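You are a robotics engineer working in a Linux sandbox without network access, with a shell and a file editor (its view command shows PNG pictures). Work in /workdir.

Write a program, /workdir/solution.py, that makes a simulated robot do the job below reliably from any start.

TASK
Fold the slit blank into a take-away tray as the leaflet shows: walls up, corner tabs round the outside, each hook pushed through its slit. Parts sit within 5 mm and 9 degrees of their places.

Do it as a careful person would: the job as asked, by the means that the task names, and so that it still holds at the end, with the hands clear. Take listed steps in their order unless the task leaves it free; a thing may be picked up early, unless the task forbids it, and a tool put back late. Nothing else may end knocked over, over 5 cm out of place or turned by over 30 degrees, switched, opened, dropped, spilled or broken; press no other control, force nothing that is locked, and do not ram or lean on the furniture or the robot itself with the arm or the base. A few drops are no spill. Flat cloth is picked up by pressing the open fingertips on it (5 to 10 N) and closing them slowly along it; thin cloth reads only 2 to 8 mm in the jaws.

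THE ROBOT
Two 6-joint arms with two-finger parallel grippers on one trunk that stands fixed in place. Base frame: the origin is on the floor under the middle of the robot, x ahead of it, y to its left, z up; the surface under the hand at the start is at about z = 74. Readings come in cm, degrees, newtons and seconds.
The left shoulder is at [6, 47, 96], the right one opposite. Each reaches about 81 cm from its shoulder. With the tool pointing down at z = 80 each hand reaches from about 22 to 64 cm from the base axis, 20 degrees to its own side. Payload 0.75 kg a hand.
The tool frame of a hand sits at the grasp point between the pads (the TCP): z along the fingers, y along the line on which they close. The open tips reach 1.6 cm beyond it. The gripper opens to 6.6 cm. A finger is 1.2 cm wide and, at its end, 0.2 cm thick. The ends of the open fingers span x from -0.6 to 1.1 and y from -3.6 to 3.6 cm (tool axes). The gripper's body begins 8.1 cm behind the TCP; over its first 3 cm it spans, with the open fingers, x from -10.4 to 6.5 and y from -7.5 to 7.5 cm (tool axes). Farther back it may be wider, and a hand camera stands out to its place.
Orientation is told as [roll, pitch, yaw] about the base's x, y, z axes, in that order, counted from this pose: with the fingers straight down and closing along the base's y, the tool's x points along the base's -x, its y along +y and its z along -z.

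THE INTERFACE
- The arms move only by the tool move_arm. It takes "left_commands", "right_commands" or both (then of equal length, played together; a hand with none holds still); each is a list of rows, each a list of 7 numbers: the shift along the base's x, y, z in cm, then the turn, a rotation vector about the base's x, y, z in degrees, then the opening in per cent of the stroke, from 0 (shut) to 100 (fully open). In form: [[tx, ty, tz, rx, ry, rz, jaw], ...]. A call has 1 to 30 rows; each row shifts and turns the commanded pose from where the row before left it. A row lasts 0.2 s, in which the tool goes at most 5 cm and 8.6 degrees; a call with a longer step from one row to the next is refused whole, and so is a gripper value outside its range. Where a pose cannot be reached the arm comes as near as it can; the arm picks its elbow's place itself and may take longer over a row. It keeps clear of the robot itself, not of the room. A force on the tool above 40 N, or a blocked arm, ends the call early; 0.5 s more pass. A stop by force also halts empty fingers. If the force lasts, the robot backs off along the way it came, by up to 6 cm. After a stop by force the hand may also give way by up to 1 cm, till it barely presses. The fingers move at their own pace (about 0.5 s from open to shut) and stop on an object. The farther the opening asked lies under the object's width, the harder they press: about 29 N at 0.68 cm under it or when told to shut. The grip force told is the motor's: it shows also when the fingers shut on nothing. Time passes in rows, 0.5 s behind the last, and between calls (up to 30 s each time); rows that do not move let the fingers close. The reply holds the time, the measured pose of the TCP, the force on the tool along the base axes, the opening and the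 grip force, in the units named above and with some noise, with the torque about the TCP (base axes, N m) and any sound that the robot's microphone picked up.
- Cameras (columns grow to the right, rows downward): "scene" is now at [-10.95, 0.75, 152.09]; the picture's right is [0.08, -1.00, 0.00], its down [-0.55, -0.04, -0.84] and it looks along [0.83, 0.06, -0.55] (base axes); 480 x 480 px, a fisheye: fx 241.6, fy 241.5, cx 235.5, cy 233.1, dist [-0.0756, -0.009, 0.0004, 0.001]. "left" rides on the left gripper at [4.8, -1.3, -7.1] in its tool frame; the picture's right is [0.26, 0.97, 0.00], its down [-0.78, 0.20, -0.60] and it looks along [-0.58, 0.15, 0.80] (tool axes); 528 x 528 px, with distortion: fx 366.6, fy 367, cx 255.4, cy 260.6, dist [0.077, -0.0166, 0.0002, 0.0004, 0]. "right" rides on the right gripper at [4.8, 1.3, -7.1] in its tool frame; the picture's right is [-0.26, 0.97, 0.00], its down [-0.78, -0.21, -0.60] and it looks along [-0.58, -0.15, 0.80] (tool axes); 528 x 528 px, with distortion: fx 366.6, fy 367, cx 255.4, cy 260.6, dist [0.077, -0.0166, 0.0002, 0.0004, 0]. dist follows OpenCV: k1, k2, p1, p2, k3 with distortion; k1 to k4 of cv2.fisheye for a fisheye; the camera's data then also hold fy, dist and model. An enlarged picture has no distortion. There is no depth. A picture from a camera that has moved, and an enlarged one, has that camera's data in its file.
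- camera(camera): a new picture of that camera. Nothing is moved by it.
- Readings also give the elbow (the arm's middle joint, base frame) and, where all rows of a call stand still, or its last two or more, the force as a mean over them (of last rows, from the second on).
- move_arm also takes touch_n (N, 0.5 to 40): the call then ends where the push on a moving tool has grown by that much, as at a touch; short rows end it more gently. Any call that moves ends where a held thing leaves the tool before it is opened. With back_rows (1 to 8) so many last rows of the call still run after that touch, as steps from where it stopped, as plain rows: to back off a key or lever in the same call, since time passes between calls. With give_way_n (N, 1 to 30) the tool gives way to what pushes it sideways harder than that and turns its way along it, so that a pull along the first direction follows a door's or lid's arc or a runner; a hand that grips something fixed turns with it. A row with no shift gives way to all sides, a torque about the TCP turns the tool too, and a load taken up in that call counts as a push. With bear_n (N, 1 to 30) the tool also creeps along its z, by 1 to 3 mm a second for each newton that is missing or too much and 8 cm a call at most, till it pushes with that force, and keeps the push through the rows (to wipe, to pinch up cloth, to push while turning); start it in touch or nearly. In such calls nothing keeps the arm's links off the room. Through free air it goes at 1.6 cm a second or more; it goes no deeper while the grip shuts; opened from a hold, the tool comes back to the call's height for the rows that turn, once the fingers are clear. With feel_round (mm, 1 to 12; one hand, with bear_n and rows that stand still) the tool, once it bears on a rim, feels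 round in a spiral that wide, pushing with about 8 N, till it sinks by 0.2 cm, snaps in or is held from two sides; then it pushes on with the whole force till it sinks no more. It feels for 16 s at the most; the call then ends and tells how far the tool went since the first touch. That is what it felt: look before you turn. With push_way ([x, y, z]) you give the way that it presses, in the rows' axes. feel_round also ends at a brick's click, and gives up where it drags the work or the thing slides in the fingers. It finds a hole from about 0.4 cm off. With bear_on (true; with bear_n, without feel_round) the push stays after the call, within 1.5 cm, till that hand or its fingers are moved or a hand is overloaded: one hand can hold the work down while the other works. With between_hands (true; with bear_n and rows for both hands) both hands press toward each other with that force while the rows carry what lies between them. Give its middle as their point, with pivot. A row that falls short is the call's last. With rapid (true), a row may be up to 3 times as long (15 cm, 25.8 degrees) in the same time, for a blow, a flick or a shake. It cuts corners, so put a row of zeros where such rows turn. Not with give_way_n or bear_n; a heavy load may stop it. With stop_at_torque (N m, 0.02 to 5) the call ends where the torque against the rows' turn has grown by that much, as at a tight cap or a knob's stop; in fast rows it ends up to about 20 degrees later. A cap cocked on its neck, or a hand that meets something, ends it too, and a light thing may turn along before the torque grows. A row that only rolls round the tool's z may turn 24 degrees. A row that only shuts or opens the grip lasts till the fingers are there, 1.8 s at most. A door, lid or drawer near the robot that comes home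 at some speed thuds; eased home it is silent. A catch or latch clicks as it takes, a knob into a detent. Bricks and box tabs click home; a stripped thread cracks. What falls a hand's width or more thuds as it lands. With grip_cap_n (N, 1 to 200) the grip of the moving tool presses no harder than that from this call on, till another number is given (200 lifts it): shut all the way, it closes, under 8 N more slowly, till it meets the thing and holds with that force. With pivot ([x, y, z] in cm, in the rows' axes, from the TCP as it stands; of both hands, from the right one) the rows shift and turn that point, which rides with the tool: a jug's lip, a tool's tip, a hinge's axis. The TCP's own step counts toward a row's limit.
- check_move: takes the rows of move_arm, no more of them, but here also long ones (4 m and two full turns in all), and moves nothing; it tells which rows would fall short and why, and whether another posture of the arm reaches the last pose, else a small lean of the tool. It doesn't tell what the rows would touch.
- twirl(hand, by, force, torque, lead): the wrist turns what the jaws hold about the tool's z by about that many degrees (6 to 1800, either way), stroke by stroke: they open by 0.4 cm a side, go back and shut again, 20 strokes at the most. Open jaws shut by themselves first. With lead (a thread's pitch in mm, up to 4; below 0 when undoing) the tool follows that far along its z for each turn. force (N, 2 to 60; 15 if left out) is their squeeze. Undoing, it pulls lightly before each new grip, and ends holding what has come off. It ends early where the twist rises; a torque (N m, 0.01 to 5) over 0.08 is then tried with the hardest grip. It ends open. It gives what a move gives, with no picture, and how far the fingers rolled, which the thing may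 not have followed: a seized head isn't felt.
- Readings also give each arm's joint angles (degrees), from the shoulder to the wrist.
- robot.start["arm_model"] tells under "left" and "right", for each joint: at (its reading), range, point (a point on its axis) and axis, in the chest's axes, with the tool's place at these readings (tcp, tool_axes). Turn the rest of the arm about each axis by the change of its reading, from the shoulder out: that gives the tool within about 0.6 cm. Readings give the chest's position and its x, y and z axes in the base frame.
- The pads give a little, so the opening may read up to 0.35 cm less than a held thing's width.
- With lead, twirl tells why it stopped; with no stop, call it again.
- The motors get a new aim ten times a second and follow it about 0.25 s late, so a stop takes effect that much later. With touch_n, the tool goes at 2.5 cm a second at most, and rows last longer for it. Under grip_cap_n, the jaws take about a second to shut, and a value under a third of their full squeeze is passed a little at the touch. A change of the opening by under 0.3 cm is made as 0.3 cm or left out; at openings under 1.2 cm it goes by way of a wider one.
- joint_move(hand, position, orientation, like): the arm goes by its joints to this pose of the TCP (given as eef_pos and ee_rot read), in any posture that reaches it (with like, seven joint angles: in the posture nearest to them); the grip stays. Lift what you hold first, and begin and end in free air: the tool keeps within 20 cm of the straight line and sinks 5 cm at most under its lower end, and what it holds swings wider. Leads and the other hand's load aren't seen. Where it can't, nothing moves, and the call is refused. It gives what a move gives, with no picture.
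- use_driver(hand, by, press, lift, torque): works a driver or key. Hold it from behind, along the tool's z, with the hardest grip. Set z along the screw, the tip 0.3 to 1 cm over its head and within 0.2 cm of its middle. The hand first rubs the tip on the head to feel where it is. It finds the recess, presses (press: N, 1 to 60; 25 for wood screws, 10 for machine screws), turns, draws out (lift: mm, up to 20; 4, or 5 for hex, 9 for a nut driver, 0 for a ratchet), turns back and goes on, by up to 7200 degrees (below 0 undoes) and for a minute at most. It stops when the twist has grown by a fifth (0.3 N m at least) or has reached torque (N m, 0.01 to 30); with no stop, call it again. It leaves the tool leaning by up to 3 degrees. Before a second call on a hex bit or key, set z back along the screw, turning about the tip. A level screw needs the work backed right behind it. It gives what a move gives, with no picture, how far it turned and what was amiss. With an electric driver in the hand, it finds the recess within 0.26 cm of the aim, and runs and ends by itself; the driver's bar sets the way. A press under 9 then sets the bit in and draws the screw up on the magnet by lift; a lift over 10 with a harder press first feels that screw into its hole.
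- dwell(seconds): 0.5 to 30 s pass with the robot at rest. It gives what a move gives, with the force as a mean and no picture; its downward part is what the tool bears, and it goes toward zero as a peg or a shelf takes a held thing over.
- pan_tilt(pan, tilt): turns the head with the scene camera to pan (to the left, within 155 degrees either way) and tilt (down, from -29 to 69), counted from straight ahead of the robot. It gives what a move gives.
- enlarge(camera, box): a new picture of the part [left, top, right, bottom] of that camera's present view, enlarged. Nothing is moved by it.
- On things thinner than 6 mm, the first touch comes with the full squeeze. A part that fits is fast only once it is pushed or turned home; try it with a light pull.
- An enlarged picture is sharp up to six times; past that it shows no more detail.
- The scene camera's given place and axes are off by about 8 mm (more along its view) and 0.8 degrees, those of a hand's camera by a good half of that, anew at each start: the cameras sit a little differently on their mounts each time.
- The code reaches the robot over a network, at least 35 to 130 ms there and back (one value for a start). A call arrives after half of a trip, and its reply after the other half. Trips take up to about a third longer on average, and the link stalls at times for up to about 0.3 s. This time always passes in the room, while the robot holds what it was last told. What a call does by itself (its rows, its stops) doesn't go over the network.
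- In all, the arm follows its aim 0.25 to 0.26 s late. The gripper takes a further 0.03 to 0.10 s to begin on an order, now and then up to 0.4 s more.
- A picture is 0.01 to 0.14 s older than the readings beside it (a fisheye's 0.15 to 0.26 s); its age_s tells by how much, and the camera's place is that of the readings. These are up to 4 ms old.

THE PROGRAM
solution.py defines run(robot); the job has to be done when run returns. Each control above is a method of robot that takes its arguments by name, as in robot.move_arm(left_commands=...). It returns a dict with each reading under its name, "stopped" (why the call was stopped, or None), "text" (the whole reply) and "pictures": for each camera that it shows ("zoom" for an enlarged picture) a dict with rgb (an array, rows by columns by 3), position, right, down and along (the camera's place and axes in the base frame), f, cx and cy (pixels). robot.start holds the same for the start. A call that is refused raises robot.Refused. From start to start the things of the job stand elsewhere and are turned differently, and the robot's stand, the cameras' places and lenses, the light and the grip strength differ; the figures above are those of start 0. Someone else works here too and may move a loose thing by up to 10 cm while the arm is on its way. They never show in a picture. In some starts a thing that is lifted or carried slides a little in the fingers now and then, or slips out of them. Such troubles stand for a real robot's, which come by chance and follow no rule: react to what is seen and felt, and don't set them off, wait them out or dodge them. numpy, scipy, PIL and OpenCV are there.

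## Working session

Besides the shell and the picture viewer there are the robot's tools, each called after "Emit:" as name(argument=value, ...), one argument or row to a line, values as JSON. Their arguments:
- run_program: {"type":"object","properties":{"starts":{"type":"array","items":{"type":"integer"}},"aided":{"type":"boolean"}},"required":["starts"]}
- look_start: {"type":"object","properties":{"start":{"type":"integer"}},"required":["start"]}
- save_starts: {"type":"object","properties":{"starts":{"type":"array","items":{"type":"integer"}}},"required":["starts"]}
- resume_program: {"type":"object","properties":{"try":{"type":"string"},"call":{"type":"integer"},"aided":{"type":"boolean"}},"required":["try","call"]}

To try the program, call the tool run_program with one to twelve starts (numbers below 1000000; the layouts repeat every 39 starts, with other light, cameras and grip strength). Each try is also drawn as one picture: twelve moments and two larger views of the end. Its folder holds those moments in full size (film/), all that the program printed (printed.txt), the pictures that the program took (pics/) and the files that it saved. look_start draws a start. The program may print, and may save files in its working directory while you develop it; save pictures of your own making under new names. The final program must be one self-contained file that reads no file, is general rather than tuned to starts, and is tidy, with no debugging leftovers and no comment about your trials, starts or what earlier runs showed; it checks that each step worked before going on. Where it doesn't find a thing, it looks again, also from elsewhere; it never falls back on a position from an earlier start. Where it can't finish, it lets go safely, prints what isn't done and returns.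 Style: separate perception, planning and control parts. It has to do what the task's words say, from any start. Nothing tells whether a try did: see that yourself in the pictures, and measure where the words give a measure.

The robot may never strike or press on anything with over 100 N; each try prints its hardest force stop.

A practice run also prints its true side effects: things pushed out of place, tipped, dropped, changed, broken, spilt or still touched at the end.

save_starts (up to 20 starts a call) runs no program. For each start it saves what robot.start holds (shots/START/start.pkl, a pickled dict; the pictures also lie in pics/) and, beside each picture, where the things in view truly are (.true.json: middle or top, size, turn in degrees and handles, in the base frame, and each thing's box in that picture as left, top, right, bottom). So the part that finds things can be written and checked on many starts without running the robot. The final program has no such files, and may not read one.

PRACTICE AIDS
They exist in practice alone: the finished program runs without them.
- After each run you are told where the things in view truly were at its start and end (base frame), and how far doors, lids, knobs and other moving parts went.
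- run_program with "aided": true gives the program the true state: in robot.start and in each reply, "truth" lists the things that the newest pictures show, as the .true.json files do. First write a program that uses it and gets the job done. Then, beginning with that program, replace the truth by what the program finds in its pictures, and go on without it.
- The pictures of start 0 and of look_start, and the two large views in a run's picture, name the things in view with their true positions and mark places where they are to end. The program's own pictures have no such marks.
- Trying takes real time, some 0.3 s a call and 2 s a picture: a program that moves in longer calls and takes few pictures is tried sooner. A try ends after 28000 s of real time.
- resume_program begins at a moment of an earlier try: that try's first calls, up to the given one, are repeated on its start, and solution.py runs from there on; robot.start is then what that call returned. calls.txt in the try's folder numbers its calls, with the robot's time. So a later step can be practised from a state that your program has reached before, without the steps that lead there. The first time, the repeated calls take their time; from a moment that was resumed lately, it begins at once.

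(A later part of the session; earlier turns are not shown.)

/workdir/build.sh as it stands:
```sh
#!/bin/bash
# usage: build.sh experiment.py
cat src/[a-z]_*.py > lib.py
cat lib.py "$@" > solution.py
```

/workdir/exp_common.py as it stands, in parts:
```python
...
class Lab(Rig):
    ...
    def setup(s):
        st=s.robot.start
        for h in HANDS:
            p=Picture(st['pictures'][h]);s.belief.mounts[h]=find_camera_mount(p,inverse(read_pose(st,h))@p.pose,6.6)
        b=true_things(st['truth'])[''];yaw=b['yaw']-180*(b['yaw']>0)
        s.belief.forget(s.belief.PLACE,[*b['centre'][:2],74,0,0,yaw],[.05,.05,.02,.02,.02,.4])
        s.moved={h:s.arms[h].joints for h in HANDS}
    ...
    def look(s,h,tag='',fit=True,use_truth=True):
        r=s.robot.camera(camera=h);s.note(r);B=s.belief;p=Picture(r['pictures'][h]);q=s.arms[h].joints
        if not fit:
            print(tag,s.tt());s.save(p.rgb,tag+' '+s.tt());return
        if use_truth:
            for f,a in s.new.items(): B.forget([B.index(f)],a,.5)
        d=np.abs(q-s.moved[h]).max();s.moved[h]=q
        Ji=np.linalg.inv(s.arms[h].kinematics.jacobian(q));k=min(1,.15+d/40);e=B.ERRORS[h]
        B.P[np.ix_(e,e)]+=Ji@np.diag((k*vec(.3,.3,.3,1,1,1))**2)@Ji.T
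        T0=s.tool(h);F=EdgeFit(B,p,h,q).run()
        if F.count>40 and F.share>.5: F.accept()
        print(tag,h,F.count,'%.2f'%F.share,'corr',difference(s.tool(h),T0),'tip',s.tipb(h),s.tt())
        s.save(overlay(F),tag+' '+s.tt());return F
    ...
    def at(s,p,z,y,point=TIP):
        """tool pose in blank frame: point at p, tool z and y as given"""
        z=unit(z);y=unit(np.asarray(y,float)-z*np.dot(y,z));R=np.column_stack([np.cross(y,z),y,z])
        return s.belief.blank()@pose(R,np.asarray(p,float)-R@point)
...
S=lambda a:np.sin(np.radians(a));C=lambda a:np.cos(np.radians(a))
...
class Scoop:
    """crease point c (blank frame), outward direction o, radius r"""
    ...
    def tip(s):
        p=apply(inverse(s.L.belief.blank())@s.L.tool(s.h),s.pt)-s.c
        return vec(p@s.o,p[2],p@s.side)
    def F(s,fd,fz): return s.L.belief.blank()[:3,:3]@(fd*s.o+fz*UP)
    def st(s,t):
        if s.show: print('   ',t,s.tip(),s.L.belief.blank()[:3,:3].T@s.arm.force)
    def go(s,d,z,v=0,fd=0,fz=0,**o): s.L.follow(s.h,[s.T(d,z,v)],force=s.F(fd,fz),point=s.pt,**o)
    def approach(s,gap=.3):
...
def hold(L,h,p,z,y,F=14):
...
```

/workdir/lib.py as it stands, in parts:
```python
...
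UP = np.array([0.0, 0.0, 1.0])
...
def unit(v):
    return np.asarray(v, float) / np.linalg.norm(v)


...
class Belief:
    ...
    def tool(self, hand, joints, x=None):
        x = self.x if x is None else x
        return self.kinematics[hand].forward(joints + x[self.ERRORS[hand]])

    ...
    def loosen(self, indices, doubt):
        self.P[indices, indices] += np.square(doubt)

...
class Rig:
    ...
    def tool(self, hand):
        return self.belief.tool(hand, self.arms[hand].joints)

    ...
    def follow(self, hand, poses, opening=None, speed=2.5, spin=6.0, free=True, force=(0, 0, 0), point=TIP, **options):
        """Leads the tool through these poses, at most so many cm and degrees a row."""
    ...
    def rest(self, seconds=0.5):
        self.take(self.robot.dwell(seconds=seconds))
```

Emit:
run_program(
  starts=[33],
  aided=true,
)

```text
start 33: the program ran to its end; ended at 41 s after 40 calls; force stops 0; side effects: hooked tray is still touched; picture: runs/022_start33/film.png
truly, at the start (base frame, cm): slit tray blank middle [35.4, 0.9, 74.1], turned -87.0 degrees; slit tray blank back left hook middle [47.1, 20.6, 74.1], turned to 0.0 degrees (shut 90.0, open 0.0); slit tray blank left end wall middle [34.4, 17.8, 74.1], turned to 0.0 degrees (shut 90.0, open 0.0); slit tray blank back left corner tab middle [47.3, 18.4, 74.1], turned to 0.0 degrees (shut 90.0, open 0.0); slit tray blank right end wall middle [36.4, -16.1, 74.1], turned to 0.0 degrees (shut 90.0, open 0.0); slit tray blank front right corner tab middle [23.4, -16.7, 74.1], turned to 0.0 degrees (shut 90.0, open 0.0); slit tray blank back side wall middle [48.1, 1.6, 74.1], turned to 0.0 degrees (shut 90.0, open 0.0); slit tray blank back right corner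 tab middle [49.2, -15.2, 74.1], turned to 0.0 degrees (shut 90.0, open 0.0); slit tray blank front side wall middle [22.6, 0.1, 74.1], turned to 0.0 degrees (shut 90.0, open 0.0); slit tray blank back right hook middle [49.3, -17.4, 74.1], turned to 0.0 degrees (shut 90.0, open 0.0)
truly, at the end (base frame, cm): slit tray blank middle [35.2, 1.1, 74.1], turned -86.0 degrees; slit tray blank back right corner tab middle [49.2, -14.9, 74.1], turned to 0.0 degrees (shut 90.0, open 0.0); slit tray blank back right hook middle [49.3, -17.1, 74.1], turned to -0.2 degrees (shut 90.0, open 0.0); slit tray blank back side wall middle [48.0, 1.9, 74.1], turned to 0.0 degrees (shut 90.0, open 0.0); slit tray blank right end wall middle [36.3, -15.8, 74.1], turned to 0.0 degrees (shut 90.0, open 0.0); slit tray blank left end wall middle [34.1, 18.0, 74.1], turned to 0.0 degrees (shut 90.0, open 0.0); slit tray blank front side wall middle [22.5, 0.3, 74.1], turned to 0.0 degrees (shut 90.0, open 0.0); slit tray blank front right corner tab middle [23.4, -16.5, 74.1], turned to 0.0 degrees (shut 90.0, open 0.0); slit tray blank front right hook middle [23.5, -18.7, 74.1], turned to -0.0 degrees (shut 90.0, open 0.0); slit tray blank front left corner tab middle [21.3, 17.1, 74.1], turned to 0.0 degrees (shut 90.0, open 0.0); tray leaflet middle [74.6, -3.1, 87.3], turned -98.0 degrees
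truly, parts that move: slit tray blank back left hook turns from 90 (shut) to 0 (open) degrees: 0 at the start, 0 to 0 on the way, 0 at the end; slit tray blank left end wall turns from 90 (shut) to 0 (open) degrees: 0 at the start, 0 to 0 on the way, 0 at the end; slit tray blank back left corner tab turns from 90 (shut) to 0 (open) degrees: 0 at the start, 0 to 0 on the way, 0 at the end; slit tray blank right end wall turns from 90 (shut) to 0 (open) degrees: 0 at the start, 0 to 0 on the way, 0 at the end; slit tray blank front right corner tab turns from 90 (shut) to 0 (open) degrees: 0 at the start, 0 to 0 on the way, 0 at the end; slit tray blank back side wall turns from 90 (shut) to 0 (open) degrees: 0 at the start, 0 to 0 on the way, 0 at the end; slit tray blank back right corner tab turns from 90 (shut) to 0 (open) degrees: 0 at the start, 0 to 0 on the way, 0 at the end; slit tray blank front side wall turns from 90 (shut) to 0 (open) degrees: 0 at the start, 0 to 0 on the way, 0 at the end
 left 321 0.79 corr [ 0.03  0.21 -0.2   1.07 -0.38 -1.79] tip [-13.57  -8.15   7.7 ]  ([35.4, 0.9, 74.1], -87.0, 0)
hold [-4.92  9.06  0.3 ] [-0.5  0.  17.3]
 right 88 0.84 corr [-0.55 -0.   -0.69 -1.88 -1.19  6.14] tip [18.42 12.02  1.85]  ([35.2, 1.0, 74.1], -87.0, 0)
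 right 94 0.82 corr [ 0.05  0.06 -0.04 -0.63 -0.6  -0.07] tip [16.89 12.86  2.06]  ([35.2, 1.0, 74.1], -87.0, 0)
    over [1.41 0.51 0.04] [-0.74  3.44  2.8 ]
    down [ 1.5  -0.01 -0.2 ] [  7.08 -11.34  13.9 ]
    push [ 0.99  0.11 -0.19] [ 5.37 -5.06 -2.5 ]
    push [ 0.96  0.14 -0.14] [ 9.5  -2.45 -1.8 ]
 H++=5 ([35.2, 1.1, 74.1], -86.0, 0)
    lift 8/14 [ 0.93  0.23 -0.08] [ 8.31 -2.19 -2.8 ]
    lift 13/19 [ 0.92  0.23 -0.09] [ 8.98 -2.72 -2.9 ]
    lift 13/19 [ 0.91  0.24 -0.09] [ 8.1  -2.28 -5.  ]
    lift 13/19 [ 0.91  0.25 -0.13] [ 6.63 -1.71 -5.  ]
    lift 14/20 [-0.55  0.33 -0.98] [-0.35  1.02 -6.8 ]
lift  ([35.2, 1.1, 74.1], -86.0, 0)
```

```bash
cd /workdir && cat > e7.py <<'EOF'
def run(robot):
    L=Lab(robot);L.setup()
    robot.pan_tilt(pan=-10,tilt=55)
    z=(S(20),0,-C(20))
    L.follow('left',[L.at((-13,-8,8),z,(0,1,0))]);L.rest();L.look('left')
    hold(L,'left',(-5,9),z,(0,1,0),16)
    L.belief.loosen([0,1,5],[.1,.1,.5])
    H=('hook',1,1);res=[];A=L.arms['right']
    for a,P in ((25,4),(25,7),(45,4),(45,7),(12,4),(12,7),(35,10),(35,2)):
        print('---',a,P)
        s=Scoop(L,'right',(18.51,12.9,0),(1,0,0),1.1,a,show=True)
        s.approach(.25)
        tang=unit(np.cross(UP,L.tool('right')[:3,3]-A.kinematics.shoulder));F=s.F(-P,0)
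        T=s.T(s.r-.05,s.z0-.08)
        L.follow('right',[T],force=tang*(tang@F),point=s.pt,free=False,speed=.08);s.st('tang')
        L.follow('right',[T],force=F-2*UP,point=s.pt,free=False,speed=.08);s.st('full');L.look('right',fit=False);h=[L.true[H]]
        for zz in (.3,.45,.6):
            d0=s.tip()[0];zz0=s.tip()[1]-s.z0
            if zz==.3: A.lag[1]-=.2
            s.go(s.r-.05-1.1+np.sqrt(1.21-zz*zz),s.z0+zz,0,-P,0,free=False,speed=.3);s.st('lift');L.look('right',fit=False);h.append((round(s.tip()[1]-s.z0,2),L.true[H]))
            if s.tip()[0]<.3: break
            if s.tip()[1]-s.z0<zz-.08: A.lag[1]-=.2
        s.go(3,1.5,free=False);L.look('right',fit=False)
        res.append((a,P,*h,L.true[H]))
        if L.true[H]>3:
            s.go(.7,1.6);s.go(.7,.1,fz=-8,free=False,speed=.2);s.go(.7,1.6,free=False)
    for r in res: print(*r)
EOF
sed -i "s/print(tag,s.tt());s.save(p.rgb,tag+' '+s.tt());return/tag and print(tag,s.tt());s.save(p.rgb,tag+' '+s.tt());return/" exp_common.py
./build.sh exp_common.py e7.py
```

```text
(no output)
```

Emit:
run_program(
  starts=[33],
  aided=true,
)

```text
start 33: the program crashed; ended at 148 s after 173 calls; force stops 0; side effects: hooked tray is still touched; hooked tray back right tab is still touched; picture: runs/023_start33/film.png
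truly, at the start (base frame, cm): slit tray blank middle [35.4, 0.9, 74.1], turned -87.0 degrees; slit tray blank back left hook middle [47.1, 20.6, 74.1], turned to 0.0 degrees (shut 90.0, open 0.0); slit tray blank left end wall middle [34.4, 17.8, 74.1], turned to 0.0 degrees (shut 90.0, open 0.0); slit tray blank back left corner tab middle [47.3, 18.4, 74.1], turned to 0.0 degrees (shut 90.0, open 0.0); slit tray blank right end wall middle [36.4, -16.1, 74.1], turned to 0.0 degrees (shut 90.0, open 0.0); slit tray blank front right corner tab middle [23.4, -16.7, 74.1], turned to 0.0 degrees (shut 90.0, open 0.0); slit tray blank back side wall middle [48.1, 1.6, 74.1], turned to 0.0 degrees (shut 90.0, open 0.0); slit tray blank back right corner tab middle [49.2, -15.2, 74.1], turned to 0.0 degrees (shut 90.0, open 0.0); slit tray blank front side wall middle [22.6, 0.1, 74.1], turned to 0.0 degrees (shut 90.0, open 0.0); slit tray blank back right hook middle [49.3, -17.4, 74.1], turned to 0.0 degrees (shut 90.0, open 0.0)
truly, at the end (base frame, cm): slit tray blank middle [35.0, 1.0, 74.1], turned -87.0 degrees; slit tray blank back right hook middle [48.7, -15.6, 77.1], turned to 36.0 degrees (shut 90.0, open 0.0); slit tray blank back right corner tab middle [48.7, -14.6, 75.3], turned to 52.1 degrees (shut 90.0, open 0.0); slit tray blank back side wall middle [47.7, 1.6, 74.1], turned to 0.0 degrees (shut 90.0, open 0.0); slit tray blank right end wall middle [35.8, -15.9, 74.1], turned to 0.4 degrees (shut 90.0, open 0.0); slit tray blank left end wall middle [34.2, 18.0, 74.1], turned to 0.1 degrees (shut 90.0, open 0.0); slit tray blank front side wall middle [22.2, 0.4, 74.1], turned to 0.0 degrees (shut 90.0, open 0.0); slit tray blank front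 right corner tab middle [22.9, -16.4, 74.1], turned to 0.0 degrees (shut 90.0, open 0.0); slit tray blank front left corner tab middle [21.3, 17.2, 74.1], turned to 0.0 degrees (shut 90.0, open 0.0); slit tray blank front right hook middle [23.0, -18.6, 74.1], turned to -0.0 degrees (shut 90.0, open 0.0); tray leaflet middle [74.6, -3.1, 87.3], turned -98.0 degrees
truly, parts that move: slit tray blank back left hook turns from 90 (shut) to 0 (open) degrees: 0 at the start, 0 to 0 on the way, 0 at the end; slit tray blank left end wall turns from 90 (shut) to 0 (open) degrees: 0 at the start, 0 to 0.1 on the way, 0.1 at the end; slit tray blank back left corner tab turns from 90 (shut) to 0 (open) degrees: 0 at the start, 0 to 0 on the way, 0 at the end; slit tray blank right end wall turns from 90 (shut) to 0 (open) degrees: 0 at the start, 0 to 0.4 on the way, 0.4 at the end; slit tray blank front right corner tab turns from 90 (shut) to 0 (open) degrees: 0 at the start, 0 to 0 on the way, 0 at the end; slit tray blank back side wall turns from 90 (shut) to 0 (open) degrees: 0 at the start, 0 to 0.4 on the way, 0 at the end; slit tray blank back right corner tab turns from 90 (shut) to 0 (open) degrees: 0 at the start, -0.1 to 52.1 on the way, 52.1 at the end; slit tray blank front side wall turns from 90 (shut) to 0 (open) degrees: 0 at the start, 0 to 0 on the way, 0 at the end
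45  3.08  3.3 ]
    down [ 1.33 -0.15 -0.19] [ 3.69 -6.29  9.  ]
    tang [ 1.   -0.13 -0.36] [ 8.43 -9.44  3.1 ]
    full [ 0.81 -0.13 -0.44] [ 7.51 -9.89  4.5 ]
    lift [ 0.16  0.51 -0.56] [ 0.12  0.39 -6.9 ]
--- 12 7
 right 86 0.83 corr [-0.01  0.   -0.02 -0.04 -0.02  0.03] tip [18.   13.29  2.5 ] H++=12 T++=5 ([34.9, 1.0, 74.1], -87.0, 0)
 right 83 0.78 corr [ 0.05 -0.03  0.01 -0.06  0.   -0.03] tip [16.54 13.04  1.5 ] T++=5 H++=12 ([34.9, 1.0, 74.1], -87.0, 0)
    over [ 1.42  0.38 -0.04] [  5.27 -10.58   2.6 ]
    down [ 1.4  -0.13 -0.04] [  6.24 -11.13   6.2 ]
    tang [ 0.01 -0.13 -0.75] [ 7.98 -8.52  2.8 ]
    full [-0.04 -0.12 -0.72] [ 10.78 -10.56   5.9 ]
    lift [-0.29  0.52 -0.53] [ 3.43  0.43 -5.8 ]
--- 35 10
 right 122 0.91 corr [-0.14 -0.04 -0.04  0.03 -0.16 -0.19] tip [18.34 13.03  3.69] H++=28 T++=6 ([35.0, 1.0, 74.1], -87.0, 0)
 right 119 0.91 corr [ 0.02 -0.02  0.02  0.05  0.09  0.  ] tip [17.1  12.9   2.65] H++=28 T++=6 ([35.0, 1.0, 74.1], -87.0, 0)
    over [ 1.36  0.41 -0.18] [-0.42 -0.48  2.7 ]
    down [ 1.32 -0.02  0.07] [  4.67 -10.55   5.  ]
    tang [-1.36  0.11 -1.53] [ 0.78  5.57 -7.3 ]
    full [-1.81  0.28 -1.59] [ 1.99 -2.2  -6.1 ]
    lift [-2.21  0.82 -1.62] [-0.49  2.13 -7.1 ]
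Traceback (most recent call last):
  File "solution.py", line 858, in run
    s.go(3,1.5,free=False);L.look('right',fit=False)
    ~~~~^^^^^^^^^^^^^^^^^^
  File "solution.py", line 793, in go
    def go(s,d,z,v=0,fd=0,fz=0,**o): s.L.follow(s.h,[s.T(d,z,v)],force=s.F(fd,fz),point=s.pt,**o)
                                     ~~~~~~~~~~^^^^^^^^^^^^^^^^^^^^^^^^^^^^^^^^^^^^^^^^^^^^^^^^^^
  File "solution.py", line 675, in follow
    done = self.send({hand: arm.aims_for(path, arm.load_for(force, point), free)}, {hand: [jaw] * len(path)}, **options)
  File "solution.py", line 729, in send
    d=super().send(aims,jaws,**o)
  File "solution.py", line 651, in send
    reply = self.take(self.robot.move_arm(**commands, **options))
                      ~~~~~~~~~~~~~~~~~~~^^^^^^^^^^^^^^^^^^^^^^^
Refused: row 1 steps farther than a row can; nothing moved
```

```bash
cd /workdir; ls; wc -l src/*.py exp_common.py e7.py; cat runs/023_start33/printed.txt | cut -c1-220 | head -150
```

```text
build.sh
dev.py
e1.py
e2.py
e3.py
e4.py
e5.py
e6.py
e7.py
exp_common.py
exp_data.py
f1.py
f2.py
fit18.pkl
geo.py
lib.py
lib0.py
m0.png
mont.py
pics
runs
shape.py
shots
solution.py
src
start0
t1.py
t2.py
t3.py
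t4.py
t5.py
t6.py
t7.py
v.sh
  148 src/a_geom.py
   69 src/b_blank.py
  107 src/c_cam.py
  231 src/d_fit.py
  146 src/e_ctrl.py
  134 exp_common.py
   27 e7.py
  862 total
 left 320 0.79 corr [ 0.02  0.22 -0.21  1.05 -0.43 -1.76] tip [-13.55  -8.26   7.59]  ([35.4, 0.9, 74.1], -87.0, 0)
hold [-5.36  8.95  0.3 ] [-5.2  3.3 19.7]
--- 25 4
 right 89 0.82 corr [-0.57 -0.05 -0.67 -2.05 -1.05  5.99] tip [18.33 11.9   1.99]  ([35.2, 1.0, 74.1], -87.0, 0)
 right 96 0.84 corr [ 0.05  0.06 -0.05 -0.6  -0.58 -0.02] tip [16.94 12.83  2.11]  ([35.2, 1.1, 74.1], -87.0, 0)
    over [ 1.34  0.43 -0.02] [  4.96 -11.64   2.6 ]
    down [1.29 0.04 0.13] [ 4.77 -9.23  7.6 ]
    tang [1.2  0.05 0.11] [ 8.85 -7.62  7.2 ]
    full [1.04 0.04 0.09] [ 9.64 -9.96  6.6 ]
    lift [ 1.04  0.08 -0.05] [ 3.66 -0.97 -8.8 ]
    lift [-0.54  0.58 -0.73] [ 0.95 -1.15 -6.7 ]
--- 25 7
 right 97 0.87 corr [ 0.01 -0.03 -0.05 -0.26 -0.39 -0.01] tip [18.3  12.97  2.79] H++=1 ([35.2, 1.1, 74.1], -86.0, 0)
 right 97 0.84 corr [-0.01  0.02 -0.01 -0.09 -0.22 -0.11] tip [16.79 13.02  2.27] H++=1 ([35.2, 1.1, 74.1], -86.0, 0)
    over [1.33 0.53 0.22] [  5.21 -12.27   2.6 ]
    down [1.24 0.51 0.28] [ 1.71 -1.99  2.4 ]
    tang [-1.33  0.54 -1.58] [ 3.01 -6.15  2.1 ]
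    full [-1.37  0.57 -1.5 ] [ 4.44 -9.53  2.7 ]
    lift [-1.62  1.55 -1.08] [-2.98  4.55 -7.3 ]
--- 45 4
 right 162 0.95 corr [-0.12 -0.03 -0.17 -0.6  -0.57 -0.14] tip [18.86 12.51  4.05] H++=1 ([35.2, 1.1, 74.1], -86.0, 0)
 right 144 0.89 corr [-0.01 -0.03  0.    0.04 -0.08 -0.03] tip [17.48 12.9   3.09] H++=1 ([35.2, 1.1, 74.1], -86.0, 0)
    over [ 1.36  0.37 -0.26] [  1.29 -10.28   4.2 ]
    down [ 1.34 -0.01  0.24] [  5.55 -13.39  10.  ]
    tang [1.05 0.02 0.04] [ 7.4  -8.27  6.3 ]
    full [ 1.05 -0.01  0.33] [ 7.42 -7.88 11.4 ]
    lift [-0.55  0.76 -0.58] [-2.52  3.63 -6.6 ]
--- 45 7
 right 146 0.92 corr [ 0.02 -0.   -0.02 -0.02 -0.07  0.01] tip [18.77 13.15  3.98]  ([35.2, 1.1, 74.1], -86.0, 0)
 right 152 0.91 corr [ 0.01  0.    0.02  0.03 -0.04  0.  ] tip [17.57 12.88  3.14]  ([35.2, 1.1, 74.1], -86.0, 0)
    over [ 1.35  0.43 -0.08] [-1.09  2.26  2.8 ]
    down [ 1.35 -0.01  0.17] [  4.65 -12.95   7.8 ]
    tang [ 1.05  0.01 -0.06] [ 6.75  4.87 -5.5 ]
    full [ 1.04  0.02 -0.08] [ 7.43 -1.58 -5.4 ]
    lift [-0.86  1.22 -0.65] [ 0.78 -2.44 -4.8 ]
--- 12 4
 right 82 0.83 corr [ 0.64  0.24  0.02 -0.27 -0.45  0.51] tip [18.04 13.82  2.37] H++=20 T++=6 ([34.9, 1.0, 74.1], -87.0, 0)
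 right 81 0.77 corr [ 0.   -0.03  0.02 -0.09  0.01 -0.03] tip [16.87 12.93  1.39] T++=6 H++=20 ([34.9, 1.0, 74.1], -87.0, 0)
    over [1.17 0.51 0.09] [-1.45  3.08  3.3 ]
    down [ 1.33 -0.15 -0.19] [ 3.69 -6.29  9.  ]
    tang [ 1.   -0.13 -0.36] [ 8.43 -9.44  3.1 ]
    full [ 0.81 -0.13 -0.44] [ 7.51 -9.89  4.5 ]
    lift [ 0.16  0.51 -0.56] [ 0.12  0.39 -6.9 ]
--- 12 7
 right 86 0.83 corr [-0.01  0.   -0.02 -0.04 -0.02  0.03] tip [18.   13.29  2.5 ] H++=12 T++=5 ([34.9, 1.0, 74.1], -87.0, 0)
 right 83 0.78 corr [ 0.05 -0.03  0.01 -0.06  0.   -0.03] tip [16.54 13.04  1.5 ] T++=5 H++=12 ([34.9, 1.0, 74.1], -87.0, 0)
    over [ 1.42  0.38 -0.04] [  5.27 -10.58   2.6 ]
    down [ 1.4  -0.13 -0.04] [  6.24 -11.13   6.2 ]
    tang [ 0.01 -0.13 -0.75] [ 7.98 -8.52  2.8 ]
    full [-0.04 -0.12 -0.72] [ 10.78 -10.56   5.9 ]
    lift [-0.29  0.52 -0.53] [ 3.43  0.43 -5.8 ]
--- 35 10
 right 122 0.91 corr [-0.14 -0.04 -0.04  0.03 -0.16 -0.19] tip [18.34 13.03  3.69] H++=28 T++=6 ([35.0, 1.0, 74.1], -87.0, 0)
 right 119 0.91 corr [ 0.02 -0.02  0.02  0.05  0.09  0.  ] tip [17.1  12.9   2.65] H++=28 T++=6 ([35.0, 1.0, 74.1], -87.0, 0)
    over [ 1.36  0.41 -0.18] [-0.42 -0.48  2.7 ]
    down [ 1.32 -0.02  0.07] [  4.67 -10.55   5.  ]
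    tang [-1.36  0.11 -1.53] [ 0.78  5.57 -7.3 ]
    full [-1.81  0.28 -1.59] [ 1.99 -2.2  -6.1 ]
    lift [-2.21  0.82 -1.62] [-0.49  2.13 -7.1 ]
Traceback (most recent call last):
  File "solution.py", line 858, in run
    s.go(3,1.5,free=False);L.look('right',fit=False)
    ~~~~^^^^^^^^^^^^^^^^^^
  File "solution.py", line 793, in go
    def go(s,d,z,v=0,fd=0,fz=0,**o): s.L.follow(s.h,[s.T(d,z,v)],force=s.F(fd,fz),point=s.pt,**o)
                                     ~~~~~~~~~~^^^^^^^^^^^^^^^^^^^^^^^^^^^^^^^^^^^^^^^^^^^^^^^^^^
  File "solution.py", line 675, in follow
    done = self.send({hand: arm.aims_for(path, arm.load_for(force, point), free)}, {hand: [jaw] * len(path)}, **options)
  File "solution.py", line 729, in send
    d=super().send(aims,jaws,**o)
  File "solution.py", line 651, in send
    reply = self.take(self.robot.move_arm(**commands, **options))
                      ~~~~~~~~~~~~~~~~~~~^^^^^^^^^^^^^^^^^^^^^^^
Refused: row 1 steps farther than a row can; nothing moved
```

```bash
cd /workdir; cat src/a_geom.py src/b_blank.py src/c_cam.py
```

```text
import numpy as np
import cv2
from scipy.ndimage import map_coordinates
from scipy.spatial.transform import Rotation

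HANDS = ("left", "right")
UP = np.array([0.0, 0.0, 1.0])


# ---------------------------------------------------------------- geometry

def vec(*values):
    return np.array(values, float)


def unit(v):
    return np.asarray(v, float) / np.linalg.norm(v)


def turn(axis, degrees):
    return cv2.Rodrigues(unit(axis) * np.radians(degrees))[0]


def from_rotvec(degrees):
    return cv2.Rodrigues(np.radians(np.asarray(degrees, float)))[0]


def to_rotvec(R):
    return Rotation.from_matrix(R).as_rotvec(degrees=True)


def pose(R=None, p=(0, 0, 0)):
    T = np.eye(4)
    if R is not None:
        T[:3, :3] = R
    T[:3, 3] = p
    return T


def inverse(T):
    return pose(T[:3, :3].T, -T[:3, :3].T @ T[:3, 3])


def apply(T, points):
    return np.asarray(points, float) @ T[:3, :3].T + T[:3, 3]


def about(point, axis, degrees):
    """The turn about a line, as a pose."""
    R = turn(axis, degrees)
    return pose(R, point - R @ point)


def difference(A, B):
    """Shift (cm) and turn (degrees) that take pose B to pose A."""
    return np.r_[A[:3, 3] - B[:3, 3], to_rotvec(A[:3, :3] @ B[:3, :3].T)]


def nudged(T, step):
    return pose(from_rotvec(step[3:]) @ T[:3, :3], T[:3, 3] + step[:3])


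def between(A, B, share):
    return nudged(A, difference(B, A) * share)


def wrap(degrees, period=360.0):
    return (degrees + period / 2) % period - period / 2


# ---------------------------------------------------------------- the robot's build

TOOL_DOWN = np.diag([-1.0, 1.0, -1.0])
STROKE = 6.6
TIP = vec(0.42, 0.0, 1.55)          # middle of the shut fingertips, tool frame
TIP_HALF_WIDTH, TIP_THICKNESS = 0.5, 0.16


def read_pose(reply, hand):
    R = Rotation.from_euler("xyz", reply[hand + "_ee_rot"], degrees=True).as_matrix()
    return pose(R @ TOOL_DOWN, reply[hand + "_eef_pos"])


class Kinematics:
    """One arm: waist, shoulder, elbow and a three-joint wrist."""
    UPPER, OFFSET, FOREARM, HAND = 30.0, 6.0, 30.0, 20.0
    FLANGE = np.array([[0.0, 0, 1], [0, 1, 0], [-1, 0, 0]])

    def __init__(self, start, hand):
        model = start["arm_model"][hand]
        self.shoulder = vec(*model["point"][1]) + vec(0, 0, round(start["chest position"][2], 1))
        self.sense = np.sign(model["axis"][0][2])
        self.limits = np.delete(np.array(model["range"]), 2, axis=0)

    def chain(self, q):
        """Tool pose, and a point and the axis of each joint."""
        x, y = vec(1, 0, 0), vec(0, 1, 0)
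        waist = turn(UP, self.sense * q[0])
        upper = waist @ turn(y, q[1])
        elbow = self.shoulder + upper @ vec(self.OFFSET, 0, self.UPPER)
        fore = upper @ turn(y, q[2] - 90)
        wrist = elbow + fore[:, 0] * self.FOREARM
        rolled = fore @ turn(x, self.sense * q[3])
        hand = rolled @ turn(y, q[4])
        R = hand @ turn(x, self.sense * q[5]) @ self.FLANGE
        points = np.array([self.shoulder, self.shoulder, elbow, wrist, wrist, wrist])
        axes = np.array([self.sense * UP, waist[:, 1], waist[:, 1], self.sense * fore[:, 0],
                         rolled[:, 1], self.sense * hand[:, 0]])
        return pose(R, wrist + R[:, 2] * self.HAND), points, axes

    def forward(self, q):
        return self.chain(q)[0]

    def jacobian(self, q):
        """Shift (cm) and turn (degrees) of the tool for a degree of each joint."""
        T, points, axes = self.chain(q)
        return np.vstack([np.radians(np.cross(axes, T[:3, 3] - points)).T, axes.T])

    def solve(self, T, near=None):
        """Joint angles with the elbow up, or None beyond the arm's length."""
        w = T[:3, 3] - T[:3, 2] * self.HAND - self.shoulder
        upper, reach = np.hypot(self.UPPER, self.OFFSET), np.linalg.norm(w)
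        if reach >= upper + self.FOREARM:
            return None
        lean = np.degrees(np.arctan2(self.OFFSET, self.UPPER))
        bend = np.degrees(np.arccos((reach**2 - upper**2 - self.FOREARM**2) / (2 * upper * self.FOREARM)))
        rise = np.degrees(np.arccos((reach**2 + upper**2 - self.FOREARM**2) / (2 * upper * reach)))
        heading = np.degrees(np.arctan2(w[1], w[0]))
        q1 = np.degrees(np.arctan2(np.hypot(w[0], w[1]), w[2])) - rise - lean
        q2 = bend + lean
        W = (turn(UP, heading) @ turn((0, 1, 0), q1 + q2 - 90)).T @ T[:3, :3] @ self.FLANGE.T
        pitch = np.degrees(np.arccos(np.clip(W[0, 0], -1, 1)))
        roll = np.degrees(np.arctan2(W[1, 0], -W[2, 0]))
        spin = np.degrees(np.arctan2(W[0, 1], W[0, 2]))
        s = self.sense
        options = [vec(s * heading, q1, q2, s * roll, pitch, s * spin),
                   vec(s * heading, q1, q2, s * wrap(roll + 180), -pitch, s * wrap(spin + 180))]
        if near is None:
            return options[0]
        for q in options:
            q[[3, 5]] = near[[3, 5]] + wrap(q[[3, 5]] - near[[3, 5]])
        return min(options, key=lambda q: np.abs(q - near).sum())

    def margin(self, q):
        """Degrees left to the nearest joint limit or to the stretched arm."""
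        if q is None:
            return -90.0
        return min((q - self.limits[:, 0]).min(), (self.limits[:, 1] - q).min(), q[2] - 22.0)


# ---------------------------------------------------------------- the blank
# Its own frame: x along the long side, y along the short side, z up from the table.

CARD = 0.16
END_CREASE, SIDE_CREASE, TAB_CREASE, HOOK_CREASE = 15.05, 10.9, 15.31, 18.51
WALL, HOOK_LENGTH, HOOK_MIDDLE = 3.79, 1.1, 12.9
SLIT = (16.05, 18.09, 7.33, 8.02)
CORNERS = ((1, 1), (1, -1), (-1, 1), (-1, -1))


class Panel:
    """A flat piece of the blank, hinged to its parent; rings keep the card on their left."""

    def __init__(self, parent, crease, outward, rings, cut):
        self.parent, self.outward = parent, vec(*outward, 0)
        self.crease = vec(*crease, CARD / 2)
        self.axis = np.cross(self.outward, UP)
        self.rings = [np.array(ring, float) for ring in rings]
        self.cut = [(np.array(a, float), np.array(b, float)) for line in cut for a, b in zip(line, line[1:])]


def build_panels():
    def mirrored(line, sx, sy):
        line = [(sx * x, sy * y) for x, y in line]
        return line if sx * sy > 0 else line[::-1]

    e, s, t, h = END_CREASE, SIDE_CREASE, TAB_CREASE, HOOK_CREASE
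    end_top, side_top = e + WALL, s + WALL
    end = [(e, -10.8), (end_top - 0.38, -10.8), (end_top, -10.42),
           (end_top, 10.42), (end_top - 0.38, 10.8), (e, 10.8)]
    x0, x1, y0, y1 = SLIT
    slit = [(x0, y0), (x0, y1), (x1, y1), (x1, y0), (x0, y0)]
    slits = [slit, mirrored(slit, 1, -1)]
    notch = [(1.27 * np.cos(a), side_top - 1.27 * np.sin(a)) for a in np.linspace(0, np.pi, 7)]
    rim = [(t, side_top)] + notch + [(-t, side_top)]
    tab_low = [(t, 11.18), (17.77, 11.42), (h, 12.06)]
    tab_high = [(h, 13.7), (17.77, 14.46), (t, 14.58)]
    hook = [(h, 12.06), (h + HOOK_LENGTH, 12.49), (h + HOOK_LENGTH, 13.3), (h, 13.7)]

    panels = {"base": Panel(None, (0, 0), (1, 0), [[(e, -s), (e, s), (-e, s), (-e, -s)]], [])}
    for k in (1, -1):
        lines = [mirrored(line, k, 1) for line in [end] + slits]
        panels["end", k] = Panel("base", (k * e, 0), (k, 0), lines, lines)
    for k in (1, -1):
        panels["side", k] = Panel("base", (0, k * s), (0, k), [mirrored([(e, s)] + rim + [(-e, s)], 1, k)],
                                  [mirrored(rim, 1, k)])
    for sx, sy in CORNERS:
        panels["tab", sx, sy] = Panel(("side", sy), (sx * t, sy * HOOK_MIDDLE), (sx, 0),
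                                      [mirrored(tab_low + tab_high, sx, sy)],
                                      [mirrored(tab_low, sx, sy), mirrored(tab_high, sx, sy)])
    for sx, sy in CORNERS:
        line = mirrored(hook, sx, sy)
        panels["hook", sx, sy] = Panel(("tab", sx, sy), (sx * h, sy * HOOK_MIDDLE), (sx, 0), [line], [line])
    return panels


PANELS = build_panels()
FLAPS = [name for name in PANELS if name != "base"]


def fold(angles):
    """Where each panel has got to from the flat, for these crease angles (in the order of FLAPS)."""
    frames = {"base": np.eye(4)}
    for name, angle in zip(FLAPS, angles):
        panel = PANELS[name]
        frames[name] = frames[panel.parent] @ about(panel.crease, panel.axis, angle)
    return frames


# ---------------------------------------------------------------- perception: pictures

class Picture:
    def __init__(self, data):
        self.rgb = np.asarray(data["rgb"])
        self.size = self.rgb.shape[0]
        u, _, v = np.linalg.svd(np.column_stack([data["right"], data["down"], data["along"]]))
        self.pose = pose(u @ v, data["position"])
        self.focal = vec(data["f"], data.get("fy", data["f"]))
        self.centre = vec(data["cx"], data["cy"])
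        self.model, self.dist = data.get("model"), data.get("dist")
        smooth = cv2.GaussianBlur(self.rgb.astype(np.float32), (0, 0), 0.7)
        self.grey = smooth.mean(axis=2)
        self.brown = (smooth[..., 0] - smooth[..., 2]) / (smooth.sum(axis=2) + 40)

    def pixels(self, X):
        """Pixels of points given in the camera's frame; points outside its cone land far off."""
        depth = np.maximum(X[:, 2], 1e-3)
        x = X[:, :2] / depth[:, None]
        r = np.linalg.norm(x, axis=1) + 1e-9
        d = self.dist
        if self.model == "fisheye":
            a = np.arctan(r)
            x = x * (a * (1 + d[0] * a**2 + d[1] * a**4 + d[2] * a**6 + d[3] * a**8) / r)[:, None]
        elif self.model is not None:
            a, b, r2 = x[:, 0], x[:, 1], np.minimum(r, 1.5)**2
            k = 1 + d[0] * r2 + d[1] * r2**2 + d[4] * r2**3
            x = np.c_[a * k + 2 * d[2] * a * b + d[3] * (r2 + 2 * a * a),
                      b * k + d[2] * (r2 + 2 * b * b) + 2 * d[3] * a * b]
        return np.clip(x * self.focal + self.centre, -1e4, 1e4)

    def inside(self, uv, border=4):
        return ((uv > border) & (uv < self.size - 1 - border)).all(axis=-1)


def sample(image, uv):
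    return map_coordinates(image, [uv[..., 1], uv[..., 0]], order=1, mode="nearest")


def best_step(score, offsets):
    """Sub-pixel place and height of each row's highest value."""
    k = np.clip(score.argmax(axis=1), 1, score.shape[1] - 2)
    rows = np.arange(len(k))
    a, b, c = score[rows, k - 1], score[rows, k], score[rows, k + 1]
    shift = np.clip(0.5 * (a - c) / np.minimum(a - 2 * b + c, -1e-9), -1, 1)
    return offsets[k] + shift * (offsets[1] - offsets[0]), b


def steps_along(image, uv, normal, reach):
    """How much the image falls along each normal, at every half pixel within reach."""
    offsets = np.arange(-np.ceil(reach) - 1, np.ceil(reach) + 1.01, 0.5)
    profile = sample(image, uv[:, None] + offsets[None, :, None] * normal[:, None])
    return profile[:, :-4] - profile[:, 4:], offsets[2:-2]


def finger_outline(opening):
    """Points and tangents of both fingertips' outline as the hand's camera sees it (tool frame)."""
    points, tangents = [], []
    for side in (1, -1):
        y = opening / 2 - 0.025
        outer = vec(TIP[0] + TIP_HALF_WIDTH, side * (y + TIP_THICKNESS), TIP[2])
        near = vec(TIP[0] + TIP_HALF_WIDTH, side * y, TIP[2])
        far = vec(TIP[0] - TIP_HALF_WIDTH, side * y, TIP[2])
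        for a, b, shares in ((outer + 2.5 * vec(0.2, side * 0.433, -1), outer, np.linspace(0.04, 0.96, 16)),
                             (near, far, np.linspace(0.12, 0.88, 10)),
                             (far, far + 3 * vec(-0.35, side * 0.094, -1), np.linspace(0.04, 0.96, 16))):
            points.append(a + shares[:, None] * (b - a))
            tangents.append(np.tile(unit(b - a) * side, (len(shares), 1)))
    return np.vstack(points), np.vstack(tangents)


def find_camera_mount(picture, mount, opening):
    """The hand camera's true place on the tool, from the outline of its open fingers; None if unseen."""
    points, tangents = finger_outline(opening)

    def seen(step, at=points):
        return picture.pixels(apply(inverse(nudged(mount, step)), at))

    def normals(step):
        along = seen(step, points + 0.01 * tangents) - seen(step)
        return np.c_[-along[:, 1], along[:, 0]] / np.linalg.norm(along, axis=1)[:, None]

    dark = np.minimum(cv2.GaussianBlur(picture.grey, (0, 0), 2), 90)
    normal = normals(np.zeros(6))

    def contrast(step):
        uv = seen(step)
        return (sample(dark, uv + 4 * normal) - sample(dark, uv - 4 * normal)).mean()

    R = mount[:3, :3]
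    across = np.arange(-1.6, 1.61, 0.12)
    step = max((np.r_[R @ vec(x, y, z), 0, 0, 0] for z in np.arange(-1.5, 1.51, 0.5) for x in across for y in across),
               key=contrast)
    prior = np.diag(1 / vec(0.5, 0.5, 0.5, 0.3, 0.3, 0.3)**2) * 0.25
    for reach in (12, 8, 5, 3, 3):
        uv, normal = seen(step), normals(step)
        offset, height = best_step(*steps_along(-picture.grey, uv, normal, reach))
        J = np.column_stack([((seen(step + 0.01 * e) - uv) * normal).sum(axis=1) / 0.01 for e in np.eye(6)])
        change = np.zeros(6)
        for _ in range(5):
            weight = (height > 10) / (1 + ((offset - J @ change) / (reach / 5))**2)
            change = np.linalg.solve((J.T * weight) @ J + prior, (J.T * weight) @ offset - prior @ step)
        step = step + change
    matched = ((height > 10) & (np.abs(offset) < 1)).reshape(2, -1).mean(axis=1)
    return nudged(mount, step) if matched.min() > 0.7 else None
```

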